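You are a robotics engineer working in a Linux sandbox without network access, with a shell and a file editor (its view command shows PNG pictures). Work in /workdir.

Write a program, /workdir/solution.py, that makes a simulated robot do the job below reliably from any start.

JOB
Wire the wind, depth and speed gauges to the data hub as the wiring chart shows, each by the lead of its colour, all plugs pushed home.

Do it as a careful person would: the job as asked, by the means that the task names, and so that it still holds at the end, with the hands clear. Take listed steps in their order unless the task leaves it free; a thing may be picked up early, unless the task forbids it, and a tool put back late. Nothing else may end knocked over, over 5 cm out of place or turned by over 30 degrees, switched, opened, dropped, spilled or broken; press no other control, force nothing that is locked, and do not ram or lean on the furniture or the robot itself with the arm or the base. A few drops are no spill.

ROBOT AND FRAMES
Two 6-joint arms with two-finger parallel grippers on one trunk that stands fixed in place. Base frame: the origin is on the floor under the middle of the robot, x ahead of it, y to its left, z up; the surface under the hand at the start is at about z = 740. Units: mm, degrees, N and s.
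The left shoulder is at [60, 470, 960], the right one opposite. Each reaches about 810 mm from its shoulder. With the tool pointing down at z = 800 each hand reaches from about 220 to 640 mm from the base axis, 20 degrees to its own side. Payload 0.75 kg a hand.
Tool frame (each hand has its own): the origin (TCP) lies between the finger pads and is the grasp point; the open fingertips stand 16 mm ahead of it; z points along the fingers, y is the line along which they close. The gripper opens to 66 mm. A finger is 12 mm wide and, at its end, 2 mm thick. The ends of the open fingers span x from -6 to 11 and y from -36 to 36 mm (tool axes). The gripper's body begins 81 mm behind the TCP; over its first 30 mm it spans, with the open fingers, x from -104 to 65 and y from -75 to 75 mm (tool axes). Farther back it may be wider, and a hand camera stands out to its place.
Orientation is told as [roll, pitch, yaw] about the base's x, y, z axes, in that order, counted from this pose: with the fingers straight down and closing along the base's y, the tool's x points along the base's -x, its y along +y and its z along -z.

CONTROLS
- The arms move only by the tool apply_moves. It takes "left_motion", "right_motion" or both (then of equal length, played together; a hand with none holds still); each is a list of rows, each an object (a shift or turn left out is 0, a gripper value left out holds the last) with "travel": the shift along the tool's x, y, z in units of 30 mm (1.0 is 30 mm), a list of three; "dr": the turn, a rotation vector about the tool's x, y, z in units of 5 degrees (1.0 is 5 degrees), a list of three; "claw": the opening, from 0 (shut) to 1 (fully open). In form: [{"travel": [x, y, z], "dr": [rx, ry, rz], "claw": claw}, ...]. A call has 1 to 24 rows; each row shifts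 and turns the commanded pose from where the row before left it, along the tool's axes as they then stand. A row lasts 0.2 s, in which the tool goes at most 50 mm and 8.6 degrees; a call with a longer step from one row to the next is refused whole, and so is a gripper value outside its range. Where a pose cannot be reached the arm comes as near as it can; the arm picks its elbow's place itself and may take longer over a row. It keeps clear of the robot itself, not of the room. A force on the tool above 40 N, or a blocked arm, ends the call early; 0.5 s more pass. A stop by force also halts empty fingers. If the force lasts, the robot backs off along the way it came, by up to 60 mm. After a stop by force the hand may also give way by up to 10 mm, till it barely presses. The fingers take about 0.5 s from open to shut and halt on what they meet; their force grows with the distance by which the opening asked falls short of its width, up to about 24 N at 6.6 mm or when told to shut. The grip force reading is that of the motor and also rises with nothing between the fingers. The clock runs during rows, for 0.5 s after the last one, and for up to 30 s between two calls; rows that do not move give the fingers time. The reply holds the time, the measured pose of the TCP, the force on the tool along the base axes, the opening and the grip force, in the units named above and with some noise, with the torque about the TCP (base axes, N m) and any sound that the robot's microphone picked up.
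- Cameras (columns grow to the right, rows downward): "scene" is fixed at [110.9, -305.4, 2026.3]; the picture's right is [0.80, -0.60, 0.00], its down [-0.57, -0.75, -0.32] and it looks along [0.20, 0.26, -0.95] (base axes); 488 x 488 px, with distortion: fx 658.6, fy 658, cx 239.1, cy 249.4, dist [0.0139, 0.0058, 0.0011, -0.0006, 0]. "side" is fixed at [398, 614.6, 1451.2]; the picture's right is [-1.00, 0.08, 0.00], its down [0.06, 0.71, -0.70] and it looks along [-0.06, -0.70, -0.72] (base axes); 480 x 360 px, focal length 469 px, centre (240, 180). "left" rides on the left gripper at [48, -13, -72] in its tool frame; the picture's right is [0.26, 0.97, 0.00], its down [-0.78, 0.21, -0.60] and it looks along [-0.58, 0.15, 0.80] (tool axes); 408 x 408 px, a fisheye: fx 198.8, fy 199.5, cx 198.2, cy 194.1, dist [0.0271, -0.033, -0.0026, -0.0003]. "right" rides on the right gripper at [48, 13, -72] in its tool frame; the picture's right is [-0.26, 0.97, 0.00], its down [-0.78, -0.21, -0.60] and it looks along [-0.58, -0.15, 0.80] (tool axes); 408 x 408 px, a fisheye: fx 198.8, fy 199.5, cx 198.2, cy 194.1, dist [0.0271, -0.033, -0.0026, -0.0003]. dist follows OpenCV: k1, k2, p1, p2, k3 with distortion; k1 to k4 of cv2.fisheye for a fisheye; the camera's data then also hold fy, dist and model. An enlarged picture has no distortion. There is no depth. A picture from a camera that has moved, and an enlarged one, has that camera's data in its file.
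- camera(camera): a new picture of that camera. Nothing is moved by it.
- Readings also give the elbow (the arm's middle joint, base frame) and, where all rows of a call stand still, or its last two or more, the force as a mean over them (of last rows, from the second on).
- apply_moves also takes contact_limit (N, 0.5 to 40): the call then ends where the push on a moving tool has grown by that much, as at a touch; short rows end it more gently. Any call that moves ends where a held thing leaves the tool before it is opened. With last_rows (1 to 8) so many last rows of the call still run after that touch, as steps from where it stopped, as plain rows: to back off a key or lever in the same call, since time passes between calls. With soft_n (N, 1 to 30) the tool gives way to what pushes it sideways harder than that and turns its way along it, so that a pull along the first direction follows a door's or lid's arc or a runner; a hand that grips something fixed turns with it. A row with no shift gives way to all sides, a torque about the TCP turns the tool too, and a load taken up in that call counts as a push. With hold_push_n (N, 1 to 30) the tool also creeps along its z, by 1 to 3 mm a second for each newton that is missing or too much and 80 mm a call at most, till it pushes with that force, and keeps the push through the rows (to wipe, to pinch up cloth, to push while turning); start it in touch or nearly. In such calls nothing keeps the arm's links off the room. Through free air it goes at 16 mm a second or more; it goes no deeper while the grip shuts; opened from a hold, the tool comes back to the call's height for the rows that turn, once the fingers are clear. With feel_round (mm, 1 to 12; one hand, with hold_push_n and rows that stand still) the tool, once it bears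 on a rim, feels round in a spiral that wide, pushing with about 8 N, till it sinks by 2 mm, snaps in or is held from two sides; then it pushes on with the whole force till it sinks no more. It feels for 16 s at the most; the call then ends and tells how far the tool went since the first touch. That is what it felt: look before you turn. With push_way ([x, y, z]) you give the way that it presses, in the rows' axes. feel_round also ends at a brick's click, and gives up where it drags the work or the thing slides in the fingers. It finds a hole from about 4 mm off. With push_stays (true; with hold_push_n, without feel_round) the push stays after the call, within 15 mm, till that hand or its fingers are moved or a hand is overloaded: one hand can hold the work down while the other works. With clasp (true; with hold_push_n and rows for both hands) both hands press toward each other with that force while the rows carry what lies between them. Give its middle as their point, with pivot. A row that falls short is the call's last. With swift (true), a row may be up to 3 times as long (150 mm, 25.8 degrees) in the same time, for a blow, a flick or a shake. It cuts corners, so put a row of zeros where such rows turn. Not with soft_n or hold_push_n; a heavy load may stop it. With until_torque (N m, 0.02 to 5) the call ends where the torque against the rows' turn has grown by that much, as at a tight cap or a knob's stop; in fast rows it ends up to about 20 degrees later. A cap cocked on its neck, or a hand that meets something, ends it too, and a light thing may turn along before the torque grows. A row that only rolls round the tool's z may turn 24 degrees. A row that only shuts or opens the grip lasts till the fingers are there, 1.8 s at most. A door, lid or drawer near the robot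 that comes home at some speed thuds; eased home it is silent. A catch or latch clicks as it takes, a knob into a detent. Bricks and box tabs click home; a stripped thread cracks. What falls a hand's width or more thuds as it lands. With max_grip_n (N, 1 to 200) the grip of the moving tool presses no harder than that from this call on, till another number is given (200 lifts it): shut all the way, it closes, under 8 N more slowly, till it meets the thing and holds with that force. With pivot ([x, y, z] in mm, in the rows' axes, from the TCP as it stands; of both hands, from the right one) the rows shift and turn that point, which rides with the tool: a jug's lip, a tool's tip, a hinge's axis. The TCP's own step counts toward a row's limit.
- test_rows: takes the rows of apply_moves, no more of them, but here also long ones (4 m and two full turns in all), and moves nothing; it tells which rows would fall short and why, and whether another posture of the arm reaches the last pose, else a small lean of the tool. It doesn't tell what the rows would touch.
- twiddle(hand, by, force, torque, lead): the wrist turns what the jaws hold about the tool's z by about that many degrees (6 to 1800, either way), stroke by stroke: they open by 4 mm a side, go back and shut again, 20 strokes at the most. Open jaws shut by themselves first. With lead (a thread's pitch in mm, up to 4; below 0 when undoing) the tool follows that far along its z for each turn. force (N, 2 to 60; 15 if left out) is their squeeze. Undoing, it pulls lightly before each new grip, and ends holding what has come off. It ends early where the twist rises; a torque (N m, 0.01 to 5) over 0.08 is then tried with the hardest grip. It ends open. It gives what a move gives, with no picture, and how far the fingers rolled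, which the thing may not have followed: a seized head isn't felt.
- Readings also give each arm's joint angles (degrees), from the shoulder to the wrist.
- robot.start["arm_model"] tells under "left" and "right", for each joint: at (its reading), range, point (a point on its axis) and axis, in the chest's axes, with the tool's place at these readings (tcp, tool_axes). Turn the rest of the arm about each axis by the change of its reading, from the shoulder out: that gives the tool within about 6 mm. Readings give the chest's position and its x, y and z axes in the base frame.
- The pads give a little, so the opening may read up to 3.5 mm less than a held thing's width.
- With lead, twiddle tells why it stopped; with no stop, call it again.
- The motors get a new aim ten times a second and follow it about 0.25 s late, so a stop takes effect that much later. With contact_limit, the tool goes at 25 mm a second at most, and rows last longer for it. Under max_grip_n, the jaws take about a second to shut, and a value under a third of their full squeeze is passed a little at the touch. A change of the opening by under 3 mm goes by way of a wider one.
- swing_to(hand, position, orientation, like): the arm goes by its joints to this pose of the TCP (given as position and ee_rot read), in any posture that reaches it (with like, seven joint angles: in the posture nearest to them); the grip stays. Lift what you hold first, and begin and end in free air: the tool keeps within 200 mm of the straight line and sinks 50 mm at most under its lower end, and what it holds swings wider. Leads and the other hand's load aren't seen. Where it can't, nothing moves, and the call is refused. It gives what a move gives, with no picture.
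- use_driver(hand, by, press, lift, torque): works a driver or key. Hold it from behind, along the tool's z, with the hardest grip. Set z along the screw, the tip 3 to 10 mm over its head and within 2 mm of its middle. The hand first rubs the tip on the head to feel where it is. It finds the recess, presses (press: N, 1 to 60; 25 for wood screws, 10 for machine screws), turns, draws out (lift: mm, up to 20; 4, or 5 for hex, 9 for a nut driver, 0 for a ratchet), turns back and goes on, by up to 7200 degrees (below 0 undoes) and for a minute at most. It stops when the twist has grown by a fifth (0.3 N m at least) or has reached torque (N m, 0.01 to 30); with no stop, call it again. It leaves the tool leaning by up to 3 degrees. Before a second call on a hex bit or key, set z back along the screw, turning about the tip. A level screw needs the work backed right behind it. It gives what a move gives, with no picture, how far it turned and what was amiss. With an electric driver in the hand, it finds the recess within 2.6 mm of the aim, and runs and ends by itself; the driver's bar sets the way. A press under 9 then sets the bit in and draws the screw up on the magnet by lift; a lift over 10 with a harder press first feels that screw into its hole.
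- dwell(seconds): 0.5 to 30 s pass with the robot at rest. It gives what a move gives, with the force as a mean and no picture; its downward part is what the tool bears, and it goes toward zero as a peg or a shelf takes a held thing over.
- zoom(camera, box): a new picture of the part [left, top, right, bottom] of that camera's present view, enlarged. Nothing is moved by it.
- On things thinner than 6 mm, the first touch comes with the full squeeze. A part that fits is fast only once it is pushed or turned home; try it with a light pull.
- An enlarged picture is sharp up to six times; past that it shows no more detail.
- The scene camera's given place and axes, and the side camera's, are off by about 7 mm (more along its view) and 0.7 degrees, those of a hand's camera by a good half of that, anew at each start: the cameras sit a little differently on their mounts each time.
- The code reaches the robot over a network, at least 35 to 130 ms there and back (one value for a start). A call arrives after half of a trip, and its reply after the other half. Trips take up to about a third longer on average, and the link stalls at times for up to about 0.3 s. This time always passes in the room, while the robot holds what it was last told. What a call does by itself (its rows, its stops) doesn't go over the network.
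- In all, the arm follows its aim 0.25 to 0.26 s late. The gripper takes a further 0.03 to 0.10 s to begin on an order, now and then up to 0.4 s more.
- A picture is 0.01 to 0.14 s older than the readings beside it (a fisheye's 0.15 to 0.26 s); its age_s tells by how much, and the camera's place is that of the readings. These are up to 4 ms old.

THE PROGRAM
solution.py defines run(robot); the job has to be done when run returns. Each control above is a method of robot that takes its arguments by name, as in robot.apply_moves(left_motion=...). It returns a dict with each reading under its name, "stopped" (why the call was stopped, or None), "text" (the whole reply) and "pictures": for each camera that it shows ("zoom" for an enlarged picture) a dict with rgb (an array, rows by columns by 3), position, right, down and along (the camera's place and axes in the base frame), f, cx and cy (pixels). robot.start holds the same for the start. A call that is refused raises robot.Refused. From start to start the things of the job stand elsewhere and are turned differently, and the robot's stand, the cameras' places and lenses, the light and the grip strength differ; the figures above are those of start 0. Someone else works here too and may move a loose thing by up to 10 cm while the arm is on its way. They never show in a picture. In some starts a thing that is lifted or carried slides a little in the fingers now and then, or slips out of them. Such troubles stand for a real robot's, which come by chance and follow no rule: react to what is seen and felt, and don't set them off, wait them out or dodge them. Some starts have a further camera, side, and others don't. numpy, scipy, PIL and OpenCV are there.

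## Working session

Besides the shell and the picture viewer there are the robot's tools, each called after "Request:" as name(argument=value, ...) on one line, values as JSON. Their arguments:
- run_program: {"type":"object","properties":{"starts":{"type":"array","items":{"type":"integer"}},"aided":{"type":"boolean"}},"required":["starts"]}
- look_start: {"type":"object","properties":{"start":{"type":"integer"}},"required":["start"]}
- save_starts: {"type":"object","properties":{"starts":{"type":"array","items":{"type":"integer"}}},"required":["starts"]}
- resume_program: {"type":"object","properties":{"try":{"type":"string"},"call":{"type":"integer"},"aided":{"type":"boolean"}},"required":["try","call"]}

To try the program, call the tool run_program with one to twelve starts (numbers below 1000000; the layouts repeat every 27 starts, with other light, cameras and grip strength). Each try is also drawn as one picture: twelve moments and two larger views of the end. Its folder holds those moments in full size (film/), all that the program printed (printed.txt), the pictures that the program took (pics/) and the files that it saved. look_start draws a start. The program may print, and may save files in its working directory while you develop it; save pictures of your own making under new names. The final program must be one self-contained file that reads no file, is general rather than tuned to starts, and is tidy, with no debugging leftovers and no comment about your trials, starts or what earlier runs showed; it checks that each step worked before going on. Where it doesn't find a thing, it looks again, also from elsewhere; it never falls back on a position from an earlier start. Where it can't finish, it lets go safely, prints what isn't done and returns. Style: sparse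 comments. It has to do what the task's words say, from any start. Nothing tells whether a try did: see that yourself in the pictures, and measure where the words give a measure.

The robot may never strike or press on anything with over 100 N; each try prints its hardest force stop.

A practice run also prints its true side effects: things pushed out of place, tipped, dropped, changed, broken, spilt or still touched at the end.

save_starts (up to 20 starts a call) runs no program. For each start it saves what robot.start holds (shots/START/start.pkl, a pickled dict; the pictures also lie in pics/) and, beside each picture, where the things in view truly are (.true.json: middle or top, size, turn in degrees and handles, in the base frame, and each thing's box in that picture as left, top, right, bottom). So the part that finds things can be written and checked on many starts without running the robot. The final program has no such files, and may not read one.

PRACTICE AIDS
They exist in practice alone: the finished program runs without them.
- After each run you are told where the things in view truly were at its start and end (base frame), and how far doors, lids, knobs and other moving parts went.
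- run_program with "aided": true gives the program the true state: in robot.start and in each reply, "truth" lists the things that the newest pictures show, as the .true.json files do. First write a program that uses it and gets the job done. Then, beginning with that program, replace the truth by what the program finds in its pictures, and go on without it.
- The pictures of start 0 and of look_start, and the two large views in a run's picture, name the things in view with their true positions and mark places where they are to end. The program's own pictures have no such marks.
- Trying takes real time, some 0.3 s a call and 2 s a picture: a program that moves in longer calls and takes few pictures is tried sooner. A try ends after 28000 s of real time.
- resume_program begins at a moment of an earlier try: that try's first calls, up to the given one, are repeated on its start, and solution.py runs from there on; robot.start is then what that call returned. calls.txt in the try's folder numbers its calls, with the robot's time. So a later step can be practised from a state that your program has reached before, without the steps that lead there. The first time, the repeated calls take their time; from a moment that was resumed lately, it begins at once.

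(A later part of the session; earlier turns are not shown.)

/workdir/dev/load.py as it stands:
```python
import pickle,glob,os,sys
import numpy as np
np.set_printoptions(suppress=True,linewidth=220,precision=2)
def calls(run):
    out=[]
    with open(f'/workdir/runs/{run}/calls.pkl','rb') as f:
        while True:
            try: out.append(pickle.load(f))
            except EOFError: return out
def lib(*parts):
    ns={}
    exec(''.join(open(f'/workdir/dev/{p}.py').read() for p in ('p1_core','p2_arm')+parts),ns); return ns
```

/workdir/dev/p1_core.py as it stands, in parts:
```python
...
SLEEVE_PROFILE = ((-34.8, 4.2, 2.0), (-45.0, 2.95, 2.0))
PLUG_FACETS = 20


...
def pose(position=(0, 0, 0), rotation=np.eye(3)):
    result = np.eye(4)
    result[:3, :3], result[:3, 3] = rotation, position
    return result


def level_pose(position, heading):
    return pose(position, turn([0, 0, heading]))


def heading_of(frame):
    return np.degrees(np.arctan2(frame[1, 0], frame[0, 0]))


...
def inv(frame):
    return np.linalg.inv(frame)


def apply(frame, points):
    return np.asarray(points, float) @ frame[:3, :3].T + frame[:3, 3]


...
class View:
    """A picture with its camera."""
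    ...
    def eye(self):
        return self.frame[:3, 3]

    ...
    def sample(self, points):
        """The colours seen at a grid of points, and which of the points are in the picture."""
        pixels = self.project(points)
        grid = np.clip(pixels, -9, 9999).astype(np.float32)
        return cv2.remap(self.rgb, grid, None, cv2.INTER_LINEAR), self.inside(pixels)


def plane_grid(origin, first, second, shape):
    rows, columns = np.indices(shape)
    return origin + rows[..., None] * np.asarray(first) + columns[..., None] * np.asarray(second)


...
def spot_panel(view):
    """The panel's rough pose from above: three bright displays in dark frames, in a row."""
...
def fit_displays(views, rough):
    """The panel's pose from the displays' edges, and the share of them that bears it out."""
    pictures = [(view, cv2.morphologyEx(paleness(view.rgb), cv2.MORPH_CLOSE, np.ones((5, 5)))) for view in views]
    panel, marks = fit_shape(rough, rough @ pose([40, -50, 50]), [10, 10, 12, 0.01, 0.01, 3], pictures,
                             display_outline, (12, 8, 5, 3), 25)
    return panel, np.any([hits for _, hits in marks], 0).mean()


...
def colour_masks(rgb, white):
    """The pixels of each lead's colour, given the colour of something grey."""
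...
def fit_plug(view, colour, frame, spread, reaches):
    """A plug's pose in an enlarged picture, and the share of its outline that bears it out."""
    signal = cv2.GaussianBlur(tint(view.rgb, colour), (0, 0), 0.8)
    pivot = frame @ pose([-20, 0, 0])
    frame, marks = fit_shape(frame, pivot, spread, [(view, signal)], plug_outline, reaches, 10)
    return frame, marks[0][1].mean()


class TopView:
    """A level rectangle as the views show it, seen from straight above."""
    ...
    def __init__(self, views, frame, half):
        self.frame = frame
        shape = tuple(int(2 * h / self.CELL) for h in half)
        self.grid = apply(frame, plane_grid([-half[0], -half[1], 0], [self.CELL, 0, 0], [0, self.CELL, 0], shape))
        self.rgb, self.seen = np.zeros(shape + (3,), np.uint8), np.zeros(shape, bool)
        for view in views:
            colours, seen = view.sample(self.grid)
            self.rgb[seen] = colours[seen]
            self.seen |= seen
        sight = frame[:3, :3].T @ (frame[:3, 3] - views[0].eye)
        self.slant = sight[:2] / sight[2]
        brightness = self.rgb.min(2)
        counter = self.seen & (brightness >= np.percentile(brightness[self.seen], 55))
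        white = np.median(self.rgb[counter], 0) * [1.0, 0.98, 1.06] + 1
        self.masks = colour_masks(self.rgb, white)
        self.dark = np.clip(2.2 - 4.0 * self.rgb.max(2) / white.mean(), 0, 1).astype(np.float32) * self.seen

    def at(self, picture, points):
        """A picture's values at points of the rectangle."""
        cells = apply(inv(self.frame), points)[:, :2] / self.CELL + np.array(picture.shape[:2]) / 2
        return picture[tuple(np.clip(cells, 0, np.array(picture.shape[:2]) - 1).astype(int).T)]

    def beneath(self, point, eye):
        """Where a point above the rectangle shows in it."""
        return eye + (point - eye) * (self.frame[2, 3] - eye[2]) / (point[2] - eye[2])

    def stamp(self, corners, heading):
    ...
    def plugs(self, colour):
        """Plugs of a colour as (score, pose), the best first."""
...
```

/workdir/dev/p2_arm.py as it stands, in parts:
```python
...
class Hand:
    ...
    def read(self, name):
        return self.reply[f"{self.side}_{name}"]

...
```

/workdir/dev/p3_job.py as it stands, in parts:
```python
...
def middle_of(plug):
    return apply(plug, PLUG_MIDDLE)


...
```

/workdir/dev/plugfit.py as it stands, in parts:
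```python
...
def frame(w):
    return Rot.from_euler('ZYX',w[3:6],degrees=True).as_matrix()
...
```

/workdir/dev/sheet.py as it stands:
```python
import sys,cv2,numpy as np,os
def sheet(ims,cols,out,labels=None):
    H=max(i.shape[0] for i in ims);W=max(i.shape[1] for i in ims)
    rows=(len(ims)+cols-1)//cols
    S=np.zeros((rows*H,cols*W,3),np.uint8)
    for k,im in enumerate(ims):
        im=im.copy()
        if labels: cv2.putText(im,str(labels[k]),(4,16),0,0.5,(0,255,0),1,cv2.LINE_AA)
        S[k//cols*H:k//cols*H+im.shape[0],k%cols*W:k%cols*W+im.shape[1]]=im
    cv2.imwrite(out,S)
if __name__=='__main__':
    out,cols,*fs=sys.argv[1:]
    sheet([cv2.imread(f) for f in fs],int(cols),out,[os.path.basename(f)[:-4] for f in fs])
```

View /tmp/s.png

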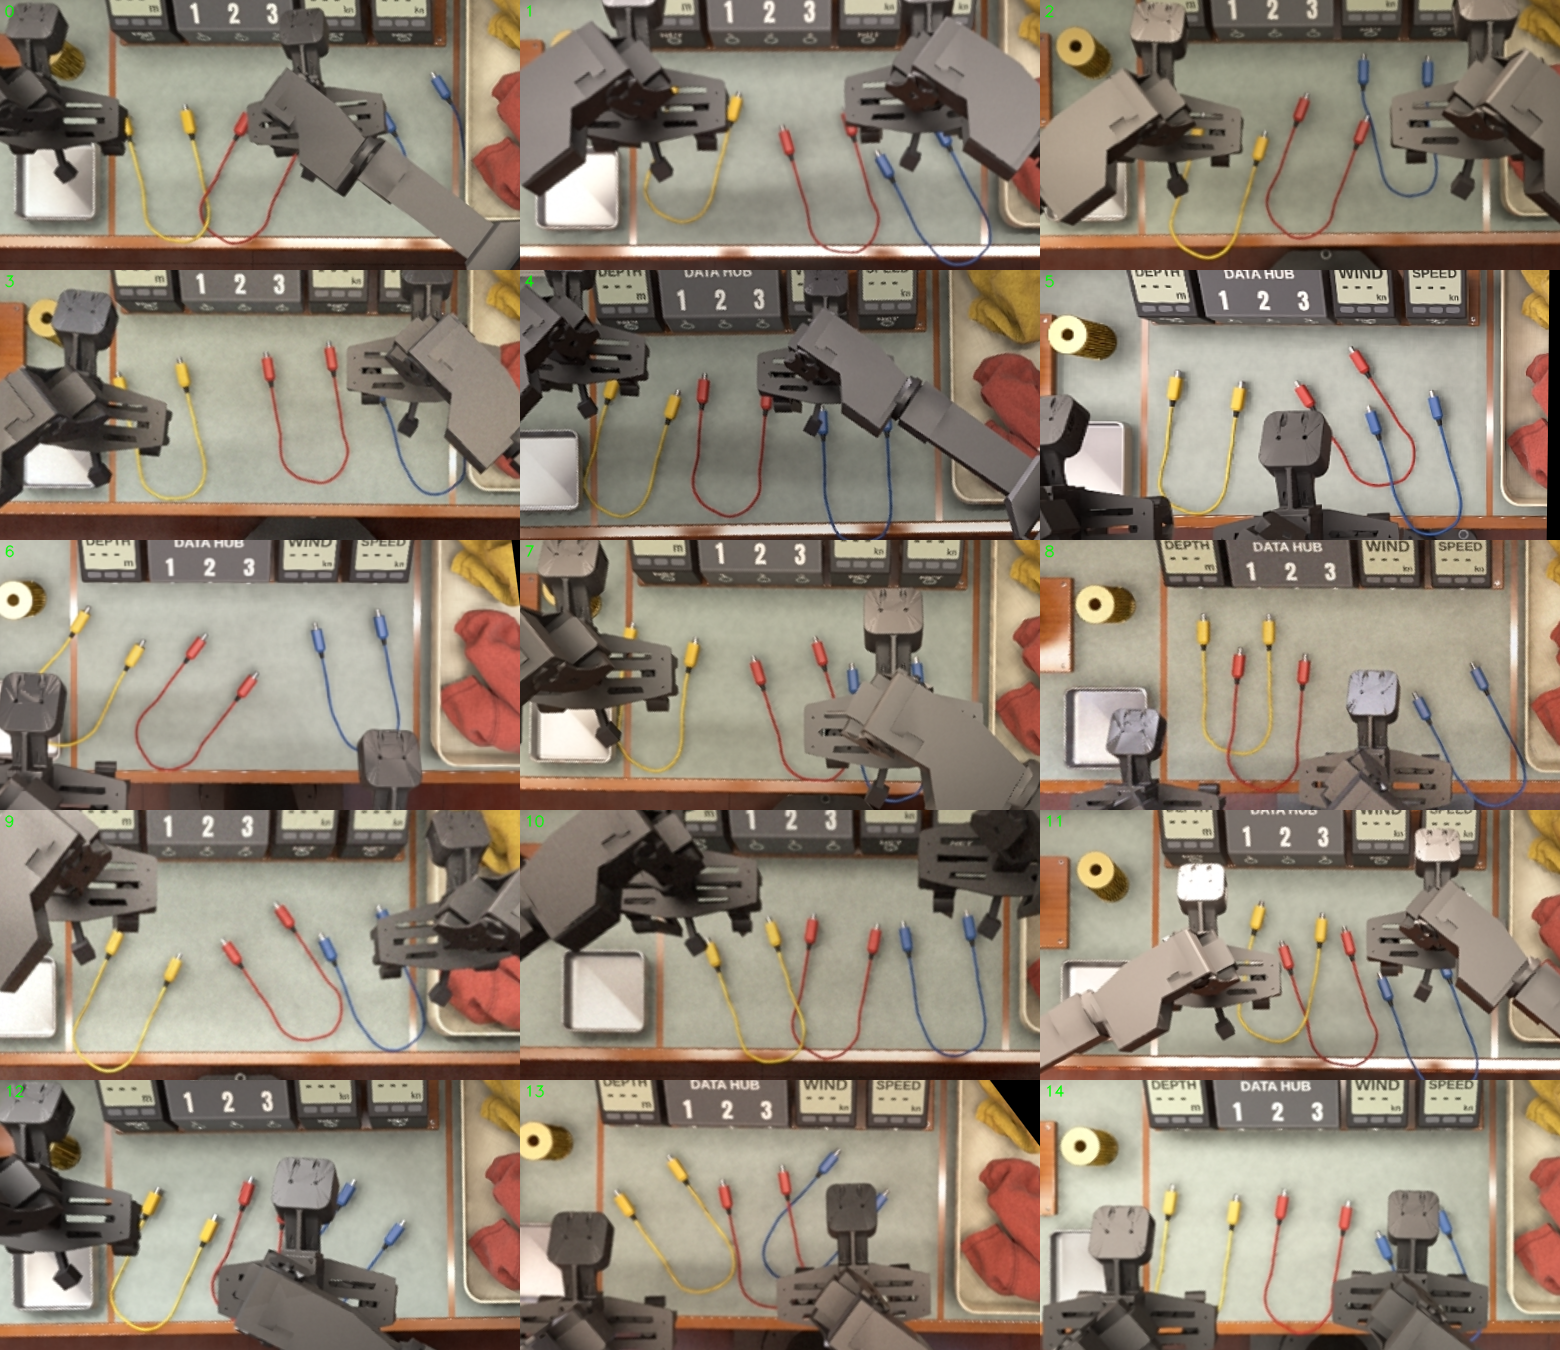

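```bash
cd /workdir && cat > /tmp/a.py <<'E'
import sys; sys.path.insert(0,'dev')
from load import *
from sheet import sheet
import cv2, json
L=lib('p3_job'); globals().update(L)
c=calls('013_start0')
ims=[]
for i,(n,k,r) in enumerate(c):
    if n=='zoom' and k['camera']=='scene' and k['box'][0]<120 and i>10:
        v=View(r['pictures']['zoom'])
        g=plane_grid([540,260,737],[-0.6,0,0],[0,-0.6,0],(540,600))
        im,seen=v.sample(g); ims.append(np.ascontiguousarray(im[...,::-1]))
sheet(ims[:2]+ims[3:5],2,'/tmp/s.png')
E
python3 /tmp/a.py; ls runs/013_start0/dbg | sed -n 1,200p | tr '\n' ' '
```

```text
005_001_display0.jpg 005_001_display1.jpg 014_002_panel0.jpg 024_003_panel0.jpg 032_004_plug0.jpg 039_005_panel0.jpg 039_005_panel1.jpg 039_006_plug0.jpg 042_007_panel0.jpg 042_007_panel1.jpg 042_008_plug0.jpg 049_009_panel0.jpg 049_009_panel1.jpg 049_010_plug0.jpg 060_011_plug0.jpg 067_012_panel0.jpg 067_012_panel1.jpg 067_013_plug0.jpg 070_014_panel0.jpg 070_014_panel1.jpg 070_015_plug0.jpg 079_016_panel0.jpg 079_016_panel1.jpg 079_017_plug0.jpg 090_018_plug0.jpg 107_019_plug0.jpg 115_020_panel0.jpg 115_020_panel1.jpg 115_021_plug0.jpg 118_022_panel0.jpg 118_022_panel1.jpg 118_023_plug0.jpg 125_024_panel0.jpg 125_024_panel1.jpg 125_025_plug0.jpg 137_026_plug0.jpg 144_027_panel0.jpg 144_027_panel1.jpg 144_028_plug0.jpg 147_029_panel0.jpg 147_029_panel1.jpg 147_030_plug0.jpg 155_031_panel0.jpg 155_031_panel1.jpg 155_032_plug0.jpg top027.png top055.png top086.png top103.png top132.png top161.png 
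```

View /tmp/s.png

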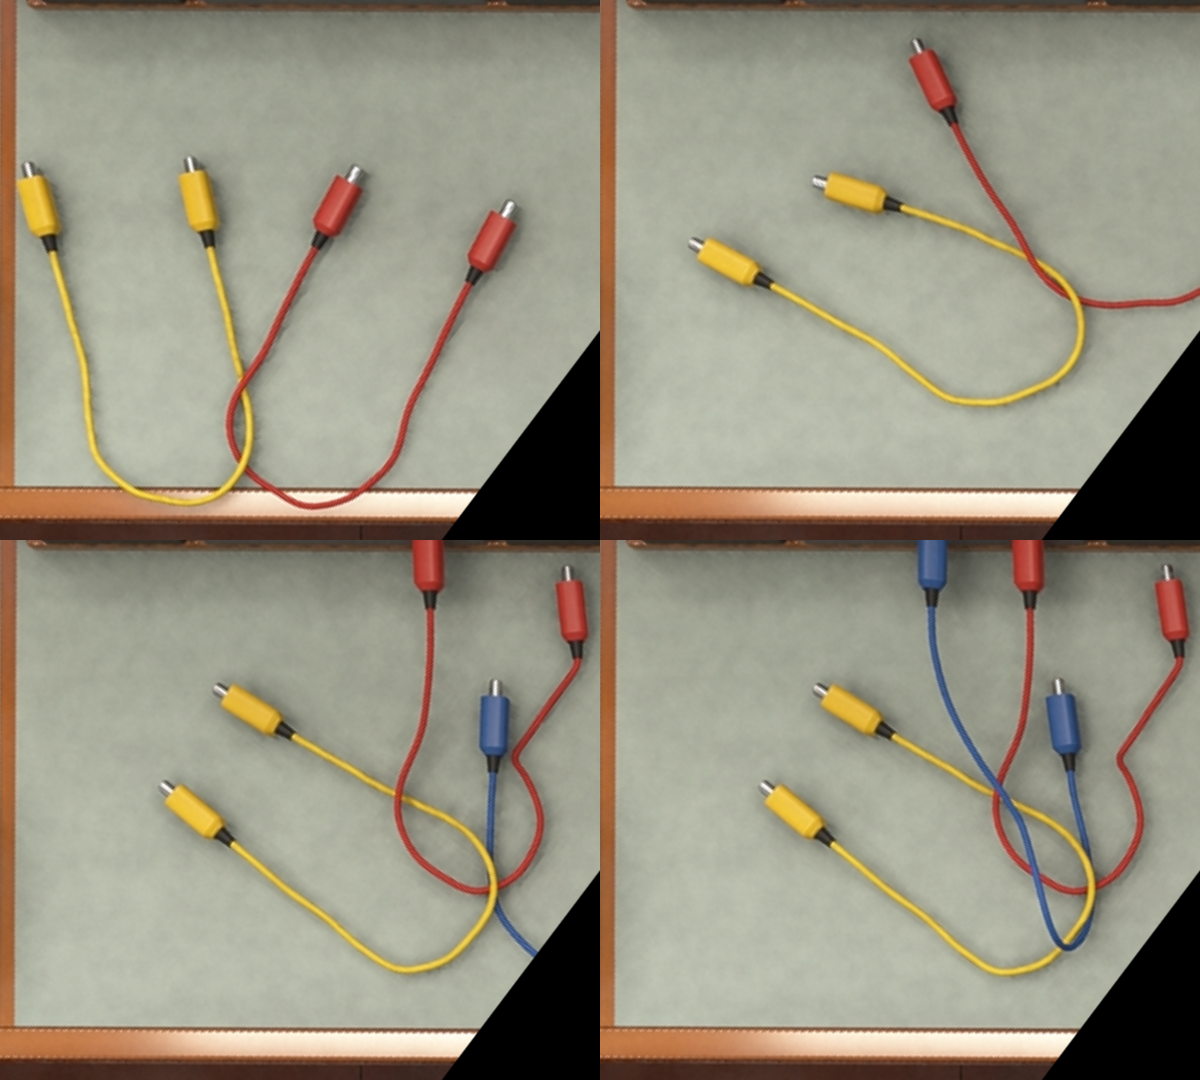

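```bash
cd /workdir && cat > /tmp/a.py <<'E'
import sys; sys.path.insert(0,'dev')
from load import *
from sheet import sheet
import cv2, json
L=lib('p3_job'); globals().update(L)
c=calls('013_start0')
im=lambda i:np.ascontiguousarray(list(c[i][2]['pictures'].values())[0]['rgb'][...,::-1])
print([(i,n,k.get('camera')) for i,(n,k,r) in enumerate(c) if n!='apply_moves' and 82<i<104 or i>157])
ims=[im(85),im(159),im(160),im(87)[::-1,::-1],im(89)[::-1,::-1]]
sheet(ims,3,'/tmp/s.png')
E
python3 /tmp/a.py; ls -la --time-style=full-iso runs/013_start0 | head -12
```

```text
[(84, 'zoom', 'scene'), (85, 'zoom', 'scene'), (87, 'camera', 'right'), (89, 'zoom', 'right'), (101, 'zoom', 'scene'), (102, 'zoom', 'scene'), (158, 'apply_moves', None), (159, 'zoom', 'scene'), (160, 'zoom', 'scene')]
total 32524
drwxr-xr-x  5 agent agent     4096 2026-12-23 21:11:31.955866865 +0000 .
drwxr-xr-x 16 agent agent     4096 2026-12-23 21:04:07.107848103 +0000 ..
-rw-r--r--  1 agent agent 31984736 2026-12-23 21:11:12.491866045 +0000 calls.pkl
-rw-r--r--  1 agent agent     3325 1970-01-01 00:00:00.000000000 +0000 calls.txt
drwxr-xr-x  2 agent agent     4096 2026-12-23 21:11:14.399866125 +0000 dbg
drwxr-xr-x  2 agent agent     4096 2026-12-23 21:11:31.939866865 +0000 film
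-rw-r--r--  1 agent agent  1231782 1970-01-01 00:00:00.000000000 +0000 film.png
drwxr-xr-x  2 agent agent     4096 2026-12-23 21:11:12.487083516 +0000 pics
-rw-r--r--  1 agent agent     4915 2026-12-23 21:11:15.579866175 +0000 printed.txt
-rw-r--r--  1 agent agent    50616 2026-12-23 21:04:07.115211577 +0000 solution.py
```

View /tmp/s.png

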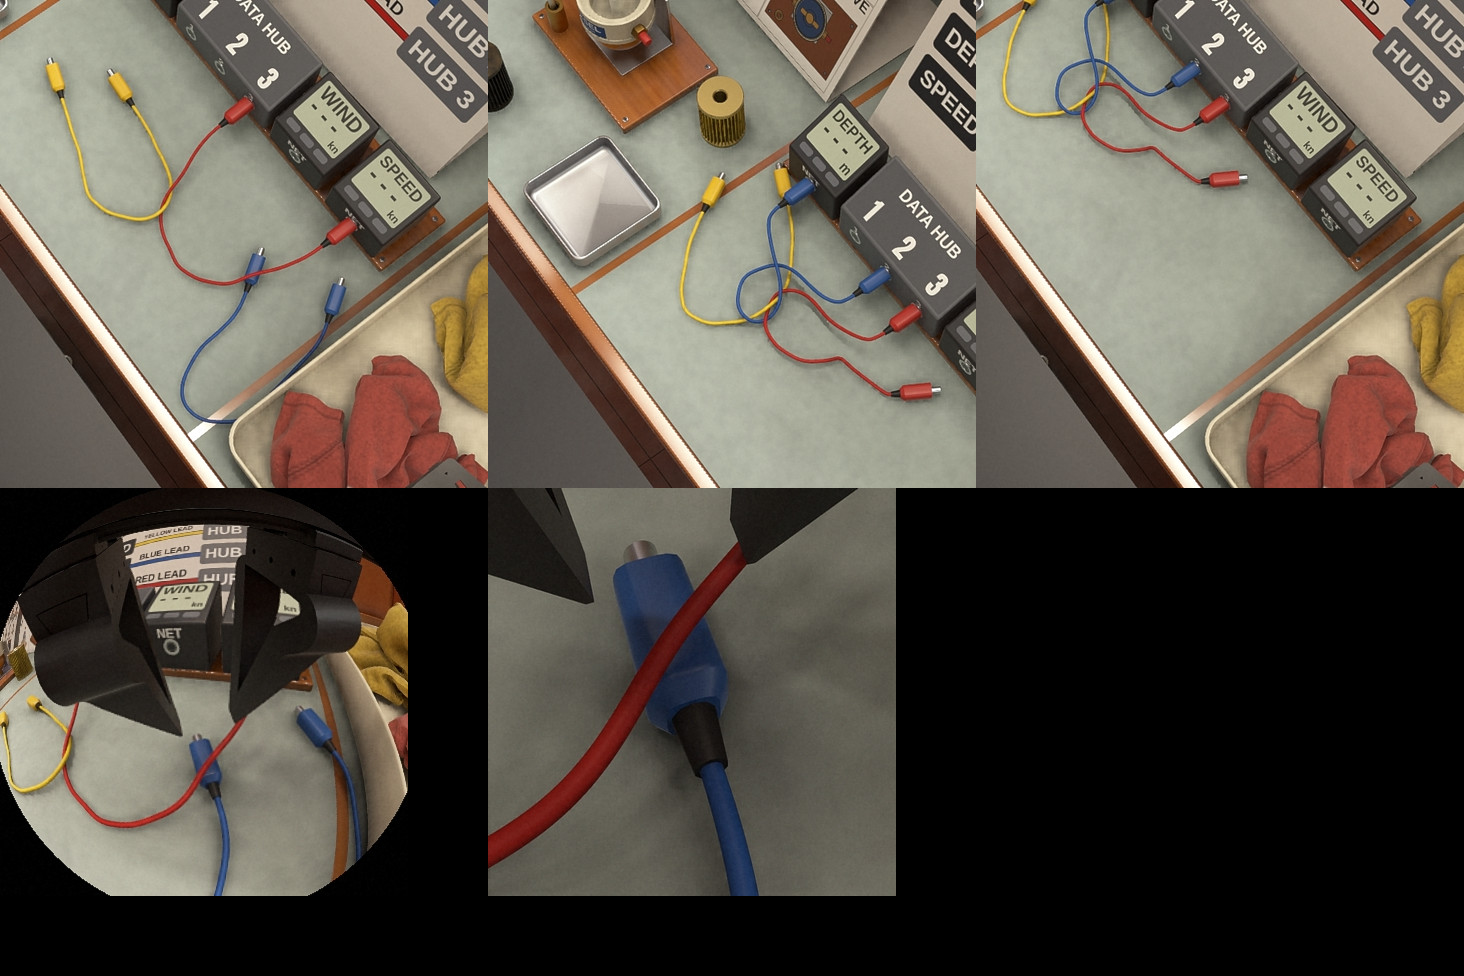

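```bash
cd /workdir && cat > /tmp/a.py <<'E'
import sys; sys.path.insert(0,'dev')
from load import *
from sheet import sheet
import cv2, json
L=lib('p3_job'); globals().update(L)
c=calls('013_start0')
z=[i for i,(n,k,r) in enumerate(c) if n=='zoom' and k['camera']=='scene']
vs=[View(c[i][2]['pictures']['zoom']) for i in z[:2]]
P,sh=fit_displays(vs,spot_panel(View(c[2][2]['pictures']['scene'])))
W={55.0: "yellow", -137.5: "yellow", 0.0: "blue", 137.5: "blue", -55.0: "red", -237.5: "red"}
for a,b in zip(z[2::2],z[3::2]):
    vs=[View(c[i][2]['pictures']['zoom']) for i in (a,b)]
    out=[]
    for y,col in W.items():
        s=P@pose([0,y,0])
        v=vs[0] if y>-20 else vs[1]
        f,share=fit_plug(v,col,s,[4,2,0.1,0.1,2,2],(5,3,2))
        out.append(f"{y}:{share:.2f} {apply(inv(s),middle_of(f))[:2]-[-17,0]}")
    print(a,' '.join(out))
t=json.load(open('shots/0/pics/000_scene.true.json')) if os.path.exists('shots/0/pics/000_scene.true.json') else None
print(glob.glob('shots/0/*')+glob.glob('shots/0/*/*'))
E
python3 /tmp/a.py; ls dev
```

```text
25 55.0:0.00 [-0. -0.] -137.5:0.00 [-0.  0.] 0.0:0.00 [0. 0.] 137.5:0.00 [-0. -0.] -55.0:0.00 [-0.  0.] -237.5:0.00 [0. 0.]
53 55.0:0.00 [-0. -0.] -137.5:0.00 [-0.  0.] 0.0:0.09 [-1.75  1.53] 137.5:0.00 [-0. -0.] -55.0:0.00 [-0.  0.] -237.5:0.85 [-0.38  0.01]
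84 55.0:0.00 [-0. -0.] -137.5:0.00 [-0.  0.] 0.0:0.00 [0. 0.] 137.5:0.00 [-0. -0.] -55.0:0.98 [-1.21 -0.61] -237.5:0.90 [-0.25  0.02]
101 55.0:0.00 [-0. -0.] -137.5:0.11 [-2.2   0.59] 0.0:0.00 [0. 0.] 137.5:0.00 [-0. -0.] -55.0:0.99 [-1.08 -0.43] -237.5:0.00 [0. 0.]
130 55.0:0.00 [-0. -0.] -137.5:0.10 [-2.05  0.82] 0.0:0.63 [-0.59 -0.37] 137.5:0.00 [-0. -0.] -55.0:0.98 [-1.06 -0.42] -237.5:0.00 [0. 0.]
159 55.0:0.00 [-0. -0.] -137.5:0.00 [-0.  0.] 0.0:0.63 [-0.59 -0.44] 137.5:0.98 [-1.08 -0.23] -55.0:0.96 [-0.99  0.69] -237.5:0.00 [0. 0.]
['shots/0/start.pkl', 'shots/0/pics', 'shots/0/pics/000_scene.png', 'shots/0/pics/000_left.json', 'shots/0/pics/000_left.png', 'shots/0/pics/000_side.true.json', 'shots/0/pics/000_scene.json', 'shots/0/pics/000_scene.true.json', 'shots/0/pics/000_right.true.json', 'shots/0/pics/000_right.png', 'shots/0/pics/000_left.true.json', 'shots/0/pics/000_side.json', 'shots/0/pics/000_right.json', 'shots/0/pics/000_side.png']
ba.py
ba2.py
base.py
build.py
e1.py
e2.py
e3.py
e4.py
e5.py
geo.py
kin.py
load.py
p1_core.py
p2_arm.py
p3_job.py
plot.py
plugfit.py
sheet.py
view.py
wrap.py
wrap2.py
x1.py
x2.py
```

View /workdir/start0/pics/000_side.png

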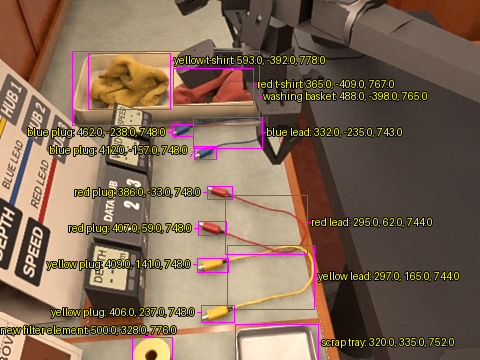

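```bash
cd /workdir && python3 - <<'E'
p='dev/p1_core.py'; s=open(p).read()
s=s.replace('''        white = np.median(self.rgb[counter], 0) * [1.0, 0.98, 1.06] + 1
        self.masks = colour_masks(self.rgb, white)
''','''        self.ground = np.median(self.rgb[counter], 0) + 1
        white = self.ground * [1.0, 0.98, 1.06]
        self.masks = colour_masks(self.rgb, white)
''')
s=s.replace('''        cells = apply(inv(self.frame), points)[:, :2] / self.CELL + np.array(picture.shape[:2]) / 2
        return picture[tuple(np.clip(cells, 0, np.array(picture.shape[:2]) - 1).astype(int).T)]

    def beneath(self, point, eye):
        """Where a point above the rectangle shows in it."""
        return eye + (point - eye) * (self.frame[2, 3] - eye[2]) / (point[2] - eye[2])
''','''        cells = np.round(((points - self.grid[0, 0]) @ self.frame[:3, :2]) / self.CELL).astype(int)
        return picture[tuple(np.moveaxis(np.clip(cells, 0, np.array(picture.shape[:2]) - 1), -1, 0))]

    def beneath(self, point):
        """Where a point above the rectangle shows in it."""
        return self.eye + (point - self.eye) * (self.frame[2, 3] - self.eye[2]) / (point[2] - self.eye[2])

    def others(self, colour):
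        return np.any([mask for name, mask in self.masks.items() if name != colour], 0)

    def front_edge(self):
        """Where the counter ends toward the robot, along the rectangle's x."""
        rows = np.median(self.rgb[:, self.rgb.shape[1] // 5:-self.rgb.shape[1] // 5], 1) / self.ground
        foreign = (rows.max(1) > 1.25 * rows.min(1)) | (rows.mean(1) < 0.5)
        last = np.flatnonzero(np.append(True, foreign[:len(foreign) // 2]))[-1]
        return (last - len(rows) / 2) * self.CELL

    def follow(self, colour, plug):
        """Poses along a plug's cable, as far as it shows, each heading back toward the plug."""
        own = cv2.GaussianBlur(np.float32(self.masks[colour]), (0, 0), 1.0)
        shown = own + 0.3 * self.others(colour)
        ahead = np.outer([-3, -6, -9, -12, -16], [1, 0, 0])
        bends = np.arange(-48, 49, 6)
        here = level_pose(self.beneath(apply(plug, SLEEVE_END)), heading_of(plug))
        path = []
        while len(path) * CABLE_STEP < CABLE_LENGTH:
            options = [here @ level_pose([0, 0, 0], bend) for bend in bends]
            scores = [self.at(shown, apply(option, ahead)).mean() for option in options] - 0.002 * np.abs(bends)
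            if scores.max() < 0.08:
                break
            here = options[scores.argmax()] @ pose([-CABLE_STEP, 0, 0])
            path.append(here)
        while path and self.at(own, path[-1][:3, 3]) < 0.2:
            path.pop()
        return path
''')
s=s.replace('''        sight = frame[:3, :3].T @ (frame[:3, 3] - views[0].eye)
''','''        self.eye = views[0].eye
        sight = frame[:3, :3].T @ (frame[:3, 3] - self.eye)
''')
s=s.replace('''PLUG_FACETS = 20
''','''SLEEVE_END = np.array([-45.0, 0.0, 0.0])
PLUG_FACETS = 20
CABLE_LENGTH = 350.0
CABLE_STEP = 5.0
''')
open(p,'w').write(s)
E
cat > /tmp/a.py <<'E'
import sys; sys.path.insert(0,'dev')
from load import *
from sheet import sheet
import cv2, json,time
L=lib('p3_job'); globals().update(L)
c=calls('013_start0')
z=[i for i,(n,k,r) in enumerate(c) if n=='zoom' and k['camera']=='scene']
vs=[View(c[i][2]['pictures']['zoom']) for i in z[:2]]
P,sh=fit_displays(vs,spot_panel(View(c[2][2]['pictures']['scene'])))
W={55.0: "yellow", -137.5: "yellow", 0.0: "blue", 137.5: "blue", -55.0: "red", -237.5: "red"}
ims=[]
for a,b in zip(z[2::2],z[3::2]):
    vs=[View(c[i][2]['pictures']['zoom']) for i in (a,b)]
    top=TopView(vs,P@pose([-160,-20,-34]),(175,345))
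    im=np.ascontiguousarray(top.rgb[...,::-1])
    px=lambda p: tuple(int(v) for v in (((p-top.grid[0,0])@top.frame[:3,:2])/top.CELL).round()[::-1])
    for col in ('red','yellow','blue'):
        ps=top.plugs(col); print(a,col,[round(s,2) for s,_ in ps],end=' ')
        for s,p in ps[:1]:
            path=top.follow(col,p); print(len(path)*5,end=' | ')
            for q in path: cv2.circle(im,px(q[:3,3]),1,(0,255,0),-1)
    print(top.front_edge()-160)
    ims.append(im[::-1,::-1])
sheet(ims,3,'/tmp/s.png')
# order from truth
for n in range(27):
    t=json.load(open(f'shots/{n}/pics/000_scene.true.json'))
    t=t if isinstance(t,list) else t['things']
    if n==0: print([x['name'] for x in t])
E
python3 /tmp/a.py
```

```text
25 red [0.79, 0.77, 0.51] 350 | 25 yellow [0.85, 0.83, 0.41, 0.38] 350 | 25 blue [0.78, 0.74] 85 | -285.0
53 red [0.83, 0.78, 0.5] 350 | 53 yellow [0.83, 0.8, 0.42, 0.39] 350 | 53 blue [0.78, 0.53] 85 | -286.25
84 red [0.87, 0.84, 0.51] 350 | 84 yellow [0.82, 0.79, 0.42, 0.39] 350 | 84 blue [0.78, 0.52] 85 | -286.25
101 red [0.88, 0.76, 0.51] 350 | 101 yellow [0.81, 0.8, 0.42, 0.39] 350 | 101 blue [0.78, 0.75] 350 | -286.25
130 red [0.89, 0.76, 0.51] 350 | 130 yellow [0.82, 0.8, 0.42, 0.39] 350 | 130 blue [0.84, 0.79] 350 | -286.25
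159 red [0.91, 0.8, 0.5] 350 | 159 yellow [0.83, 0.71, 0.42, 0.39] 350 | 159 blue [0.89, 0.86] 350 | -286.25
['yellow lead', 'yellow plug', 'yellow plug', 'red lead', 'red plug', 'red plug', 'blue lead', 'blue plug', 'blue plug', 'scrap tray', 'new filter element', 'red t-shirt', 'washing basket', 'yellow t-shirt']
```

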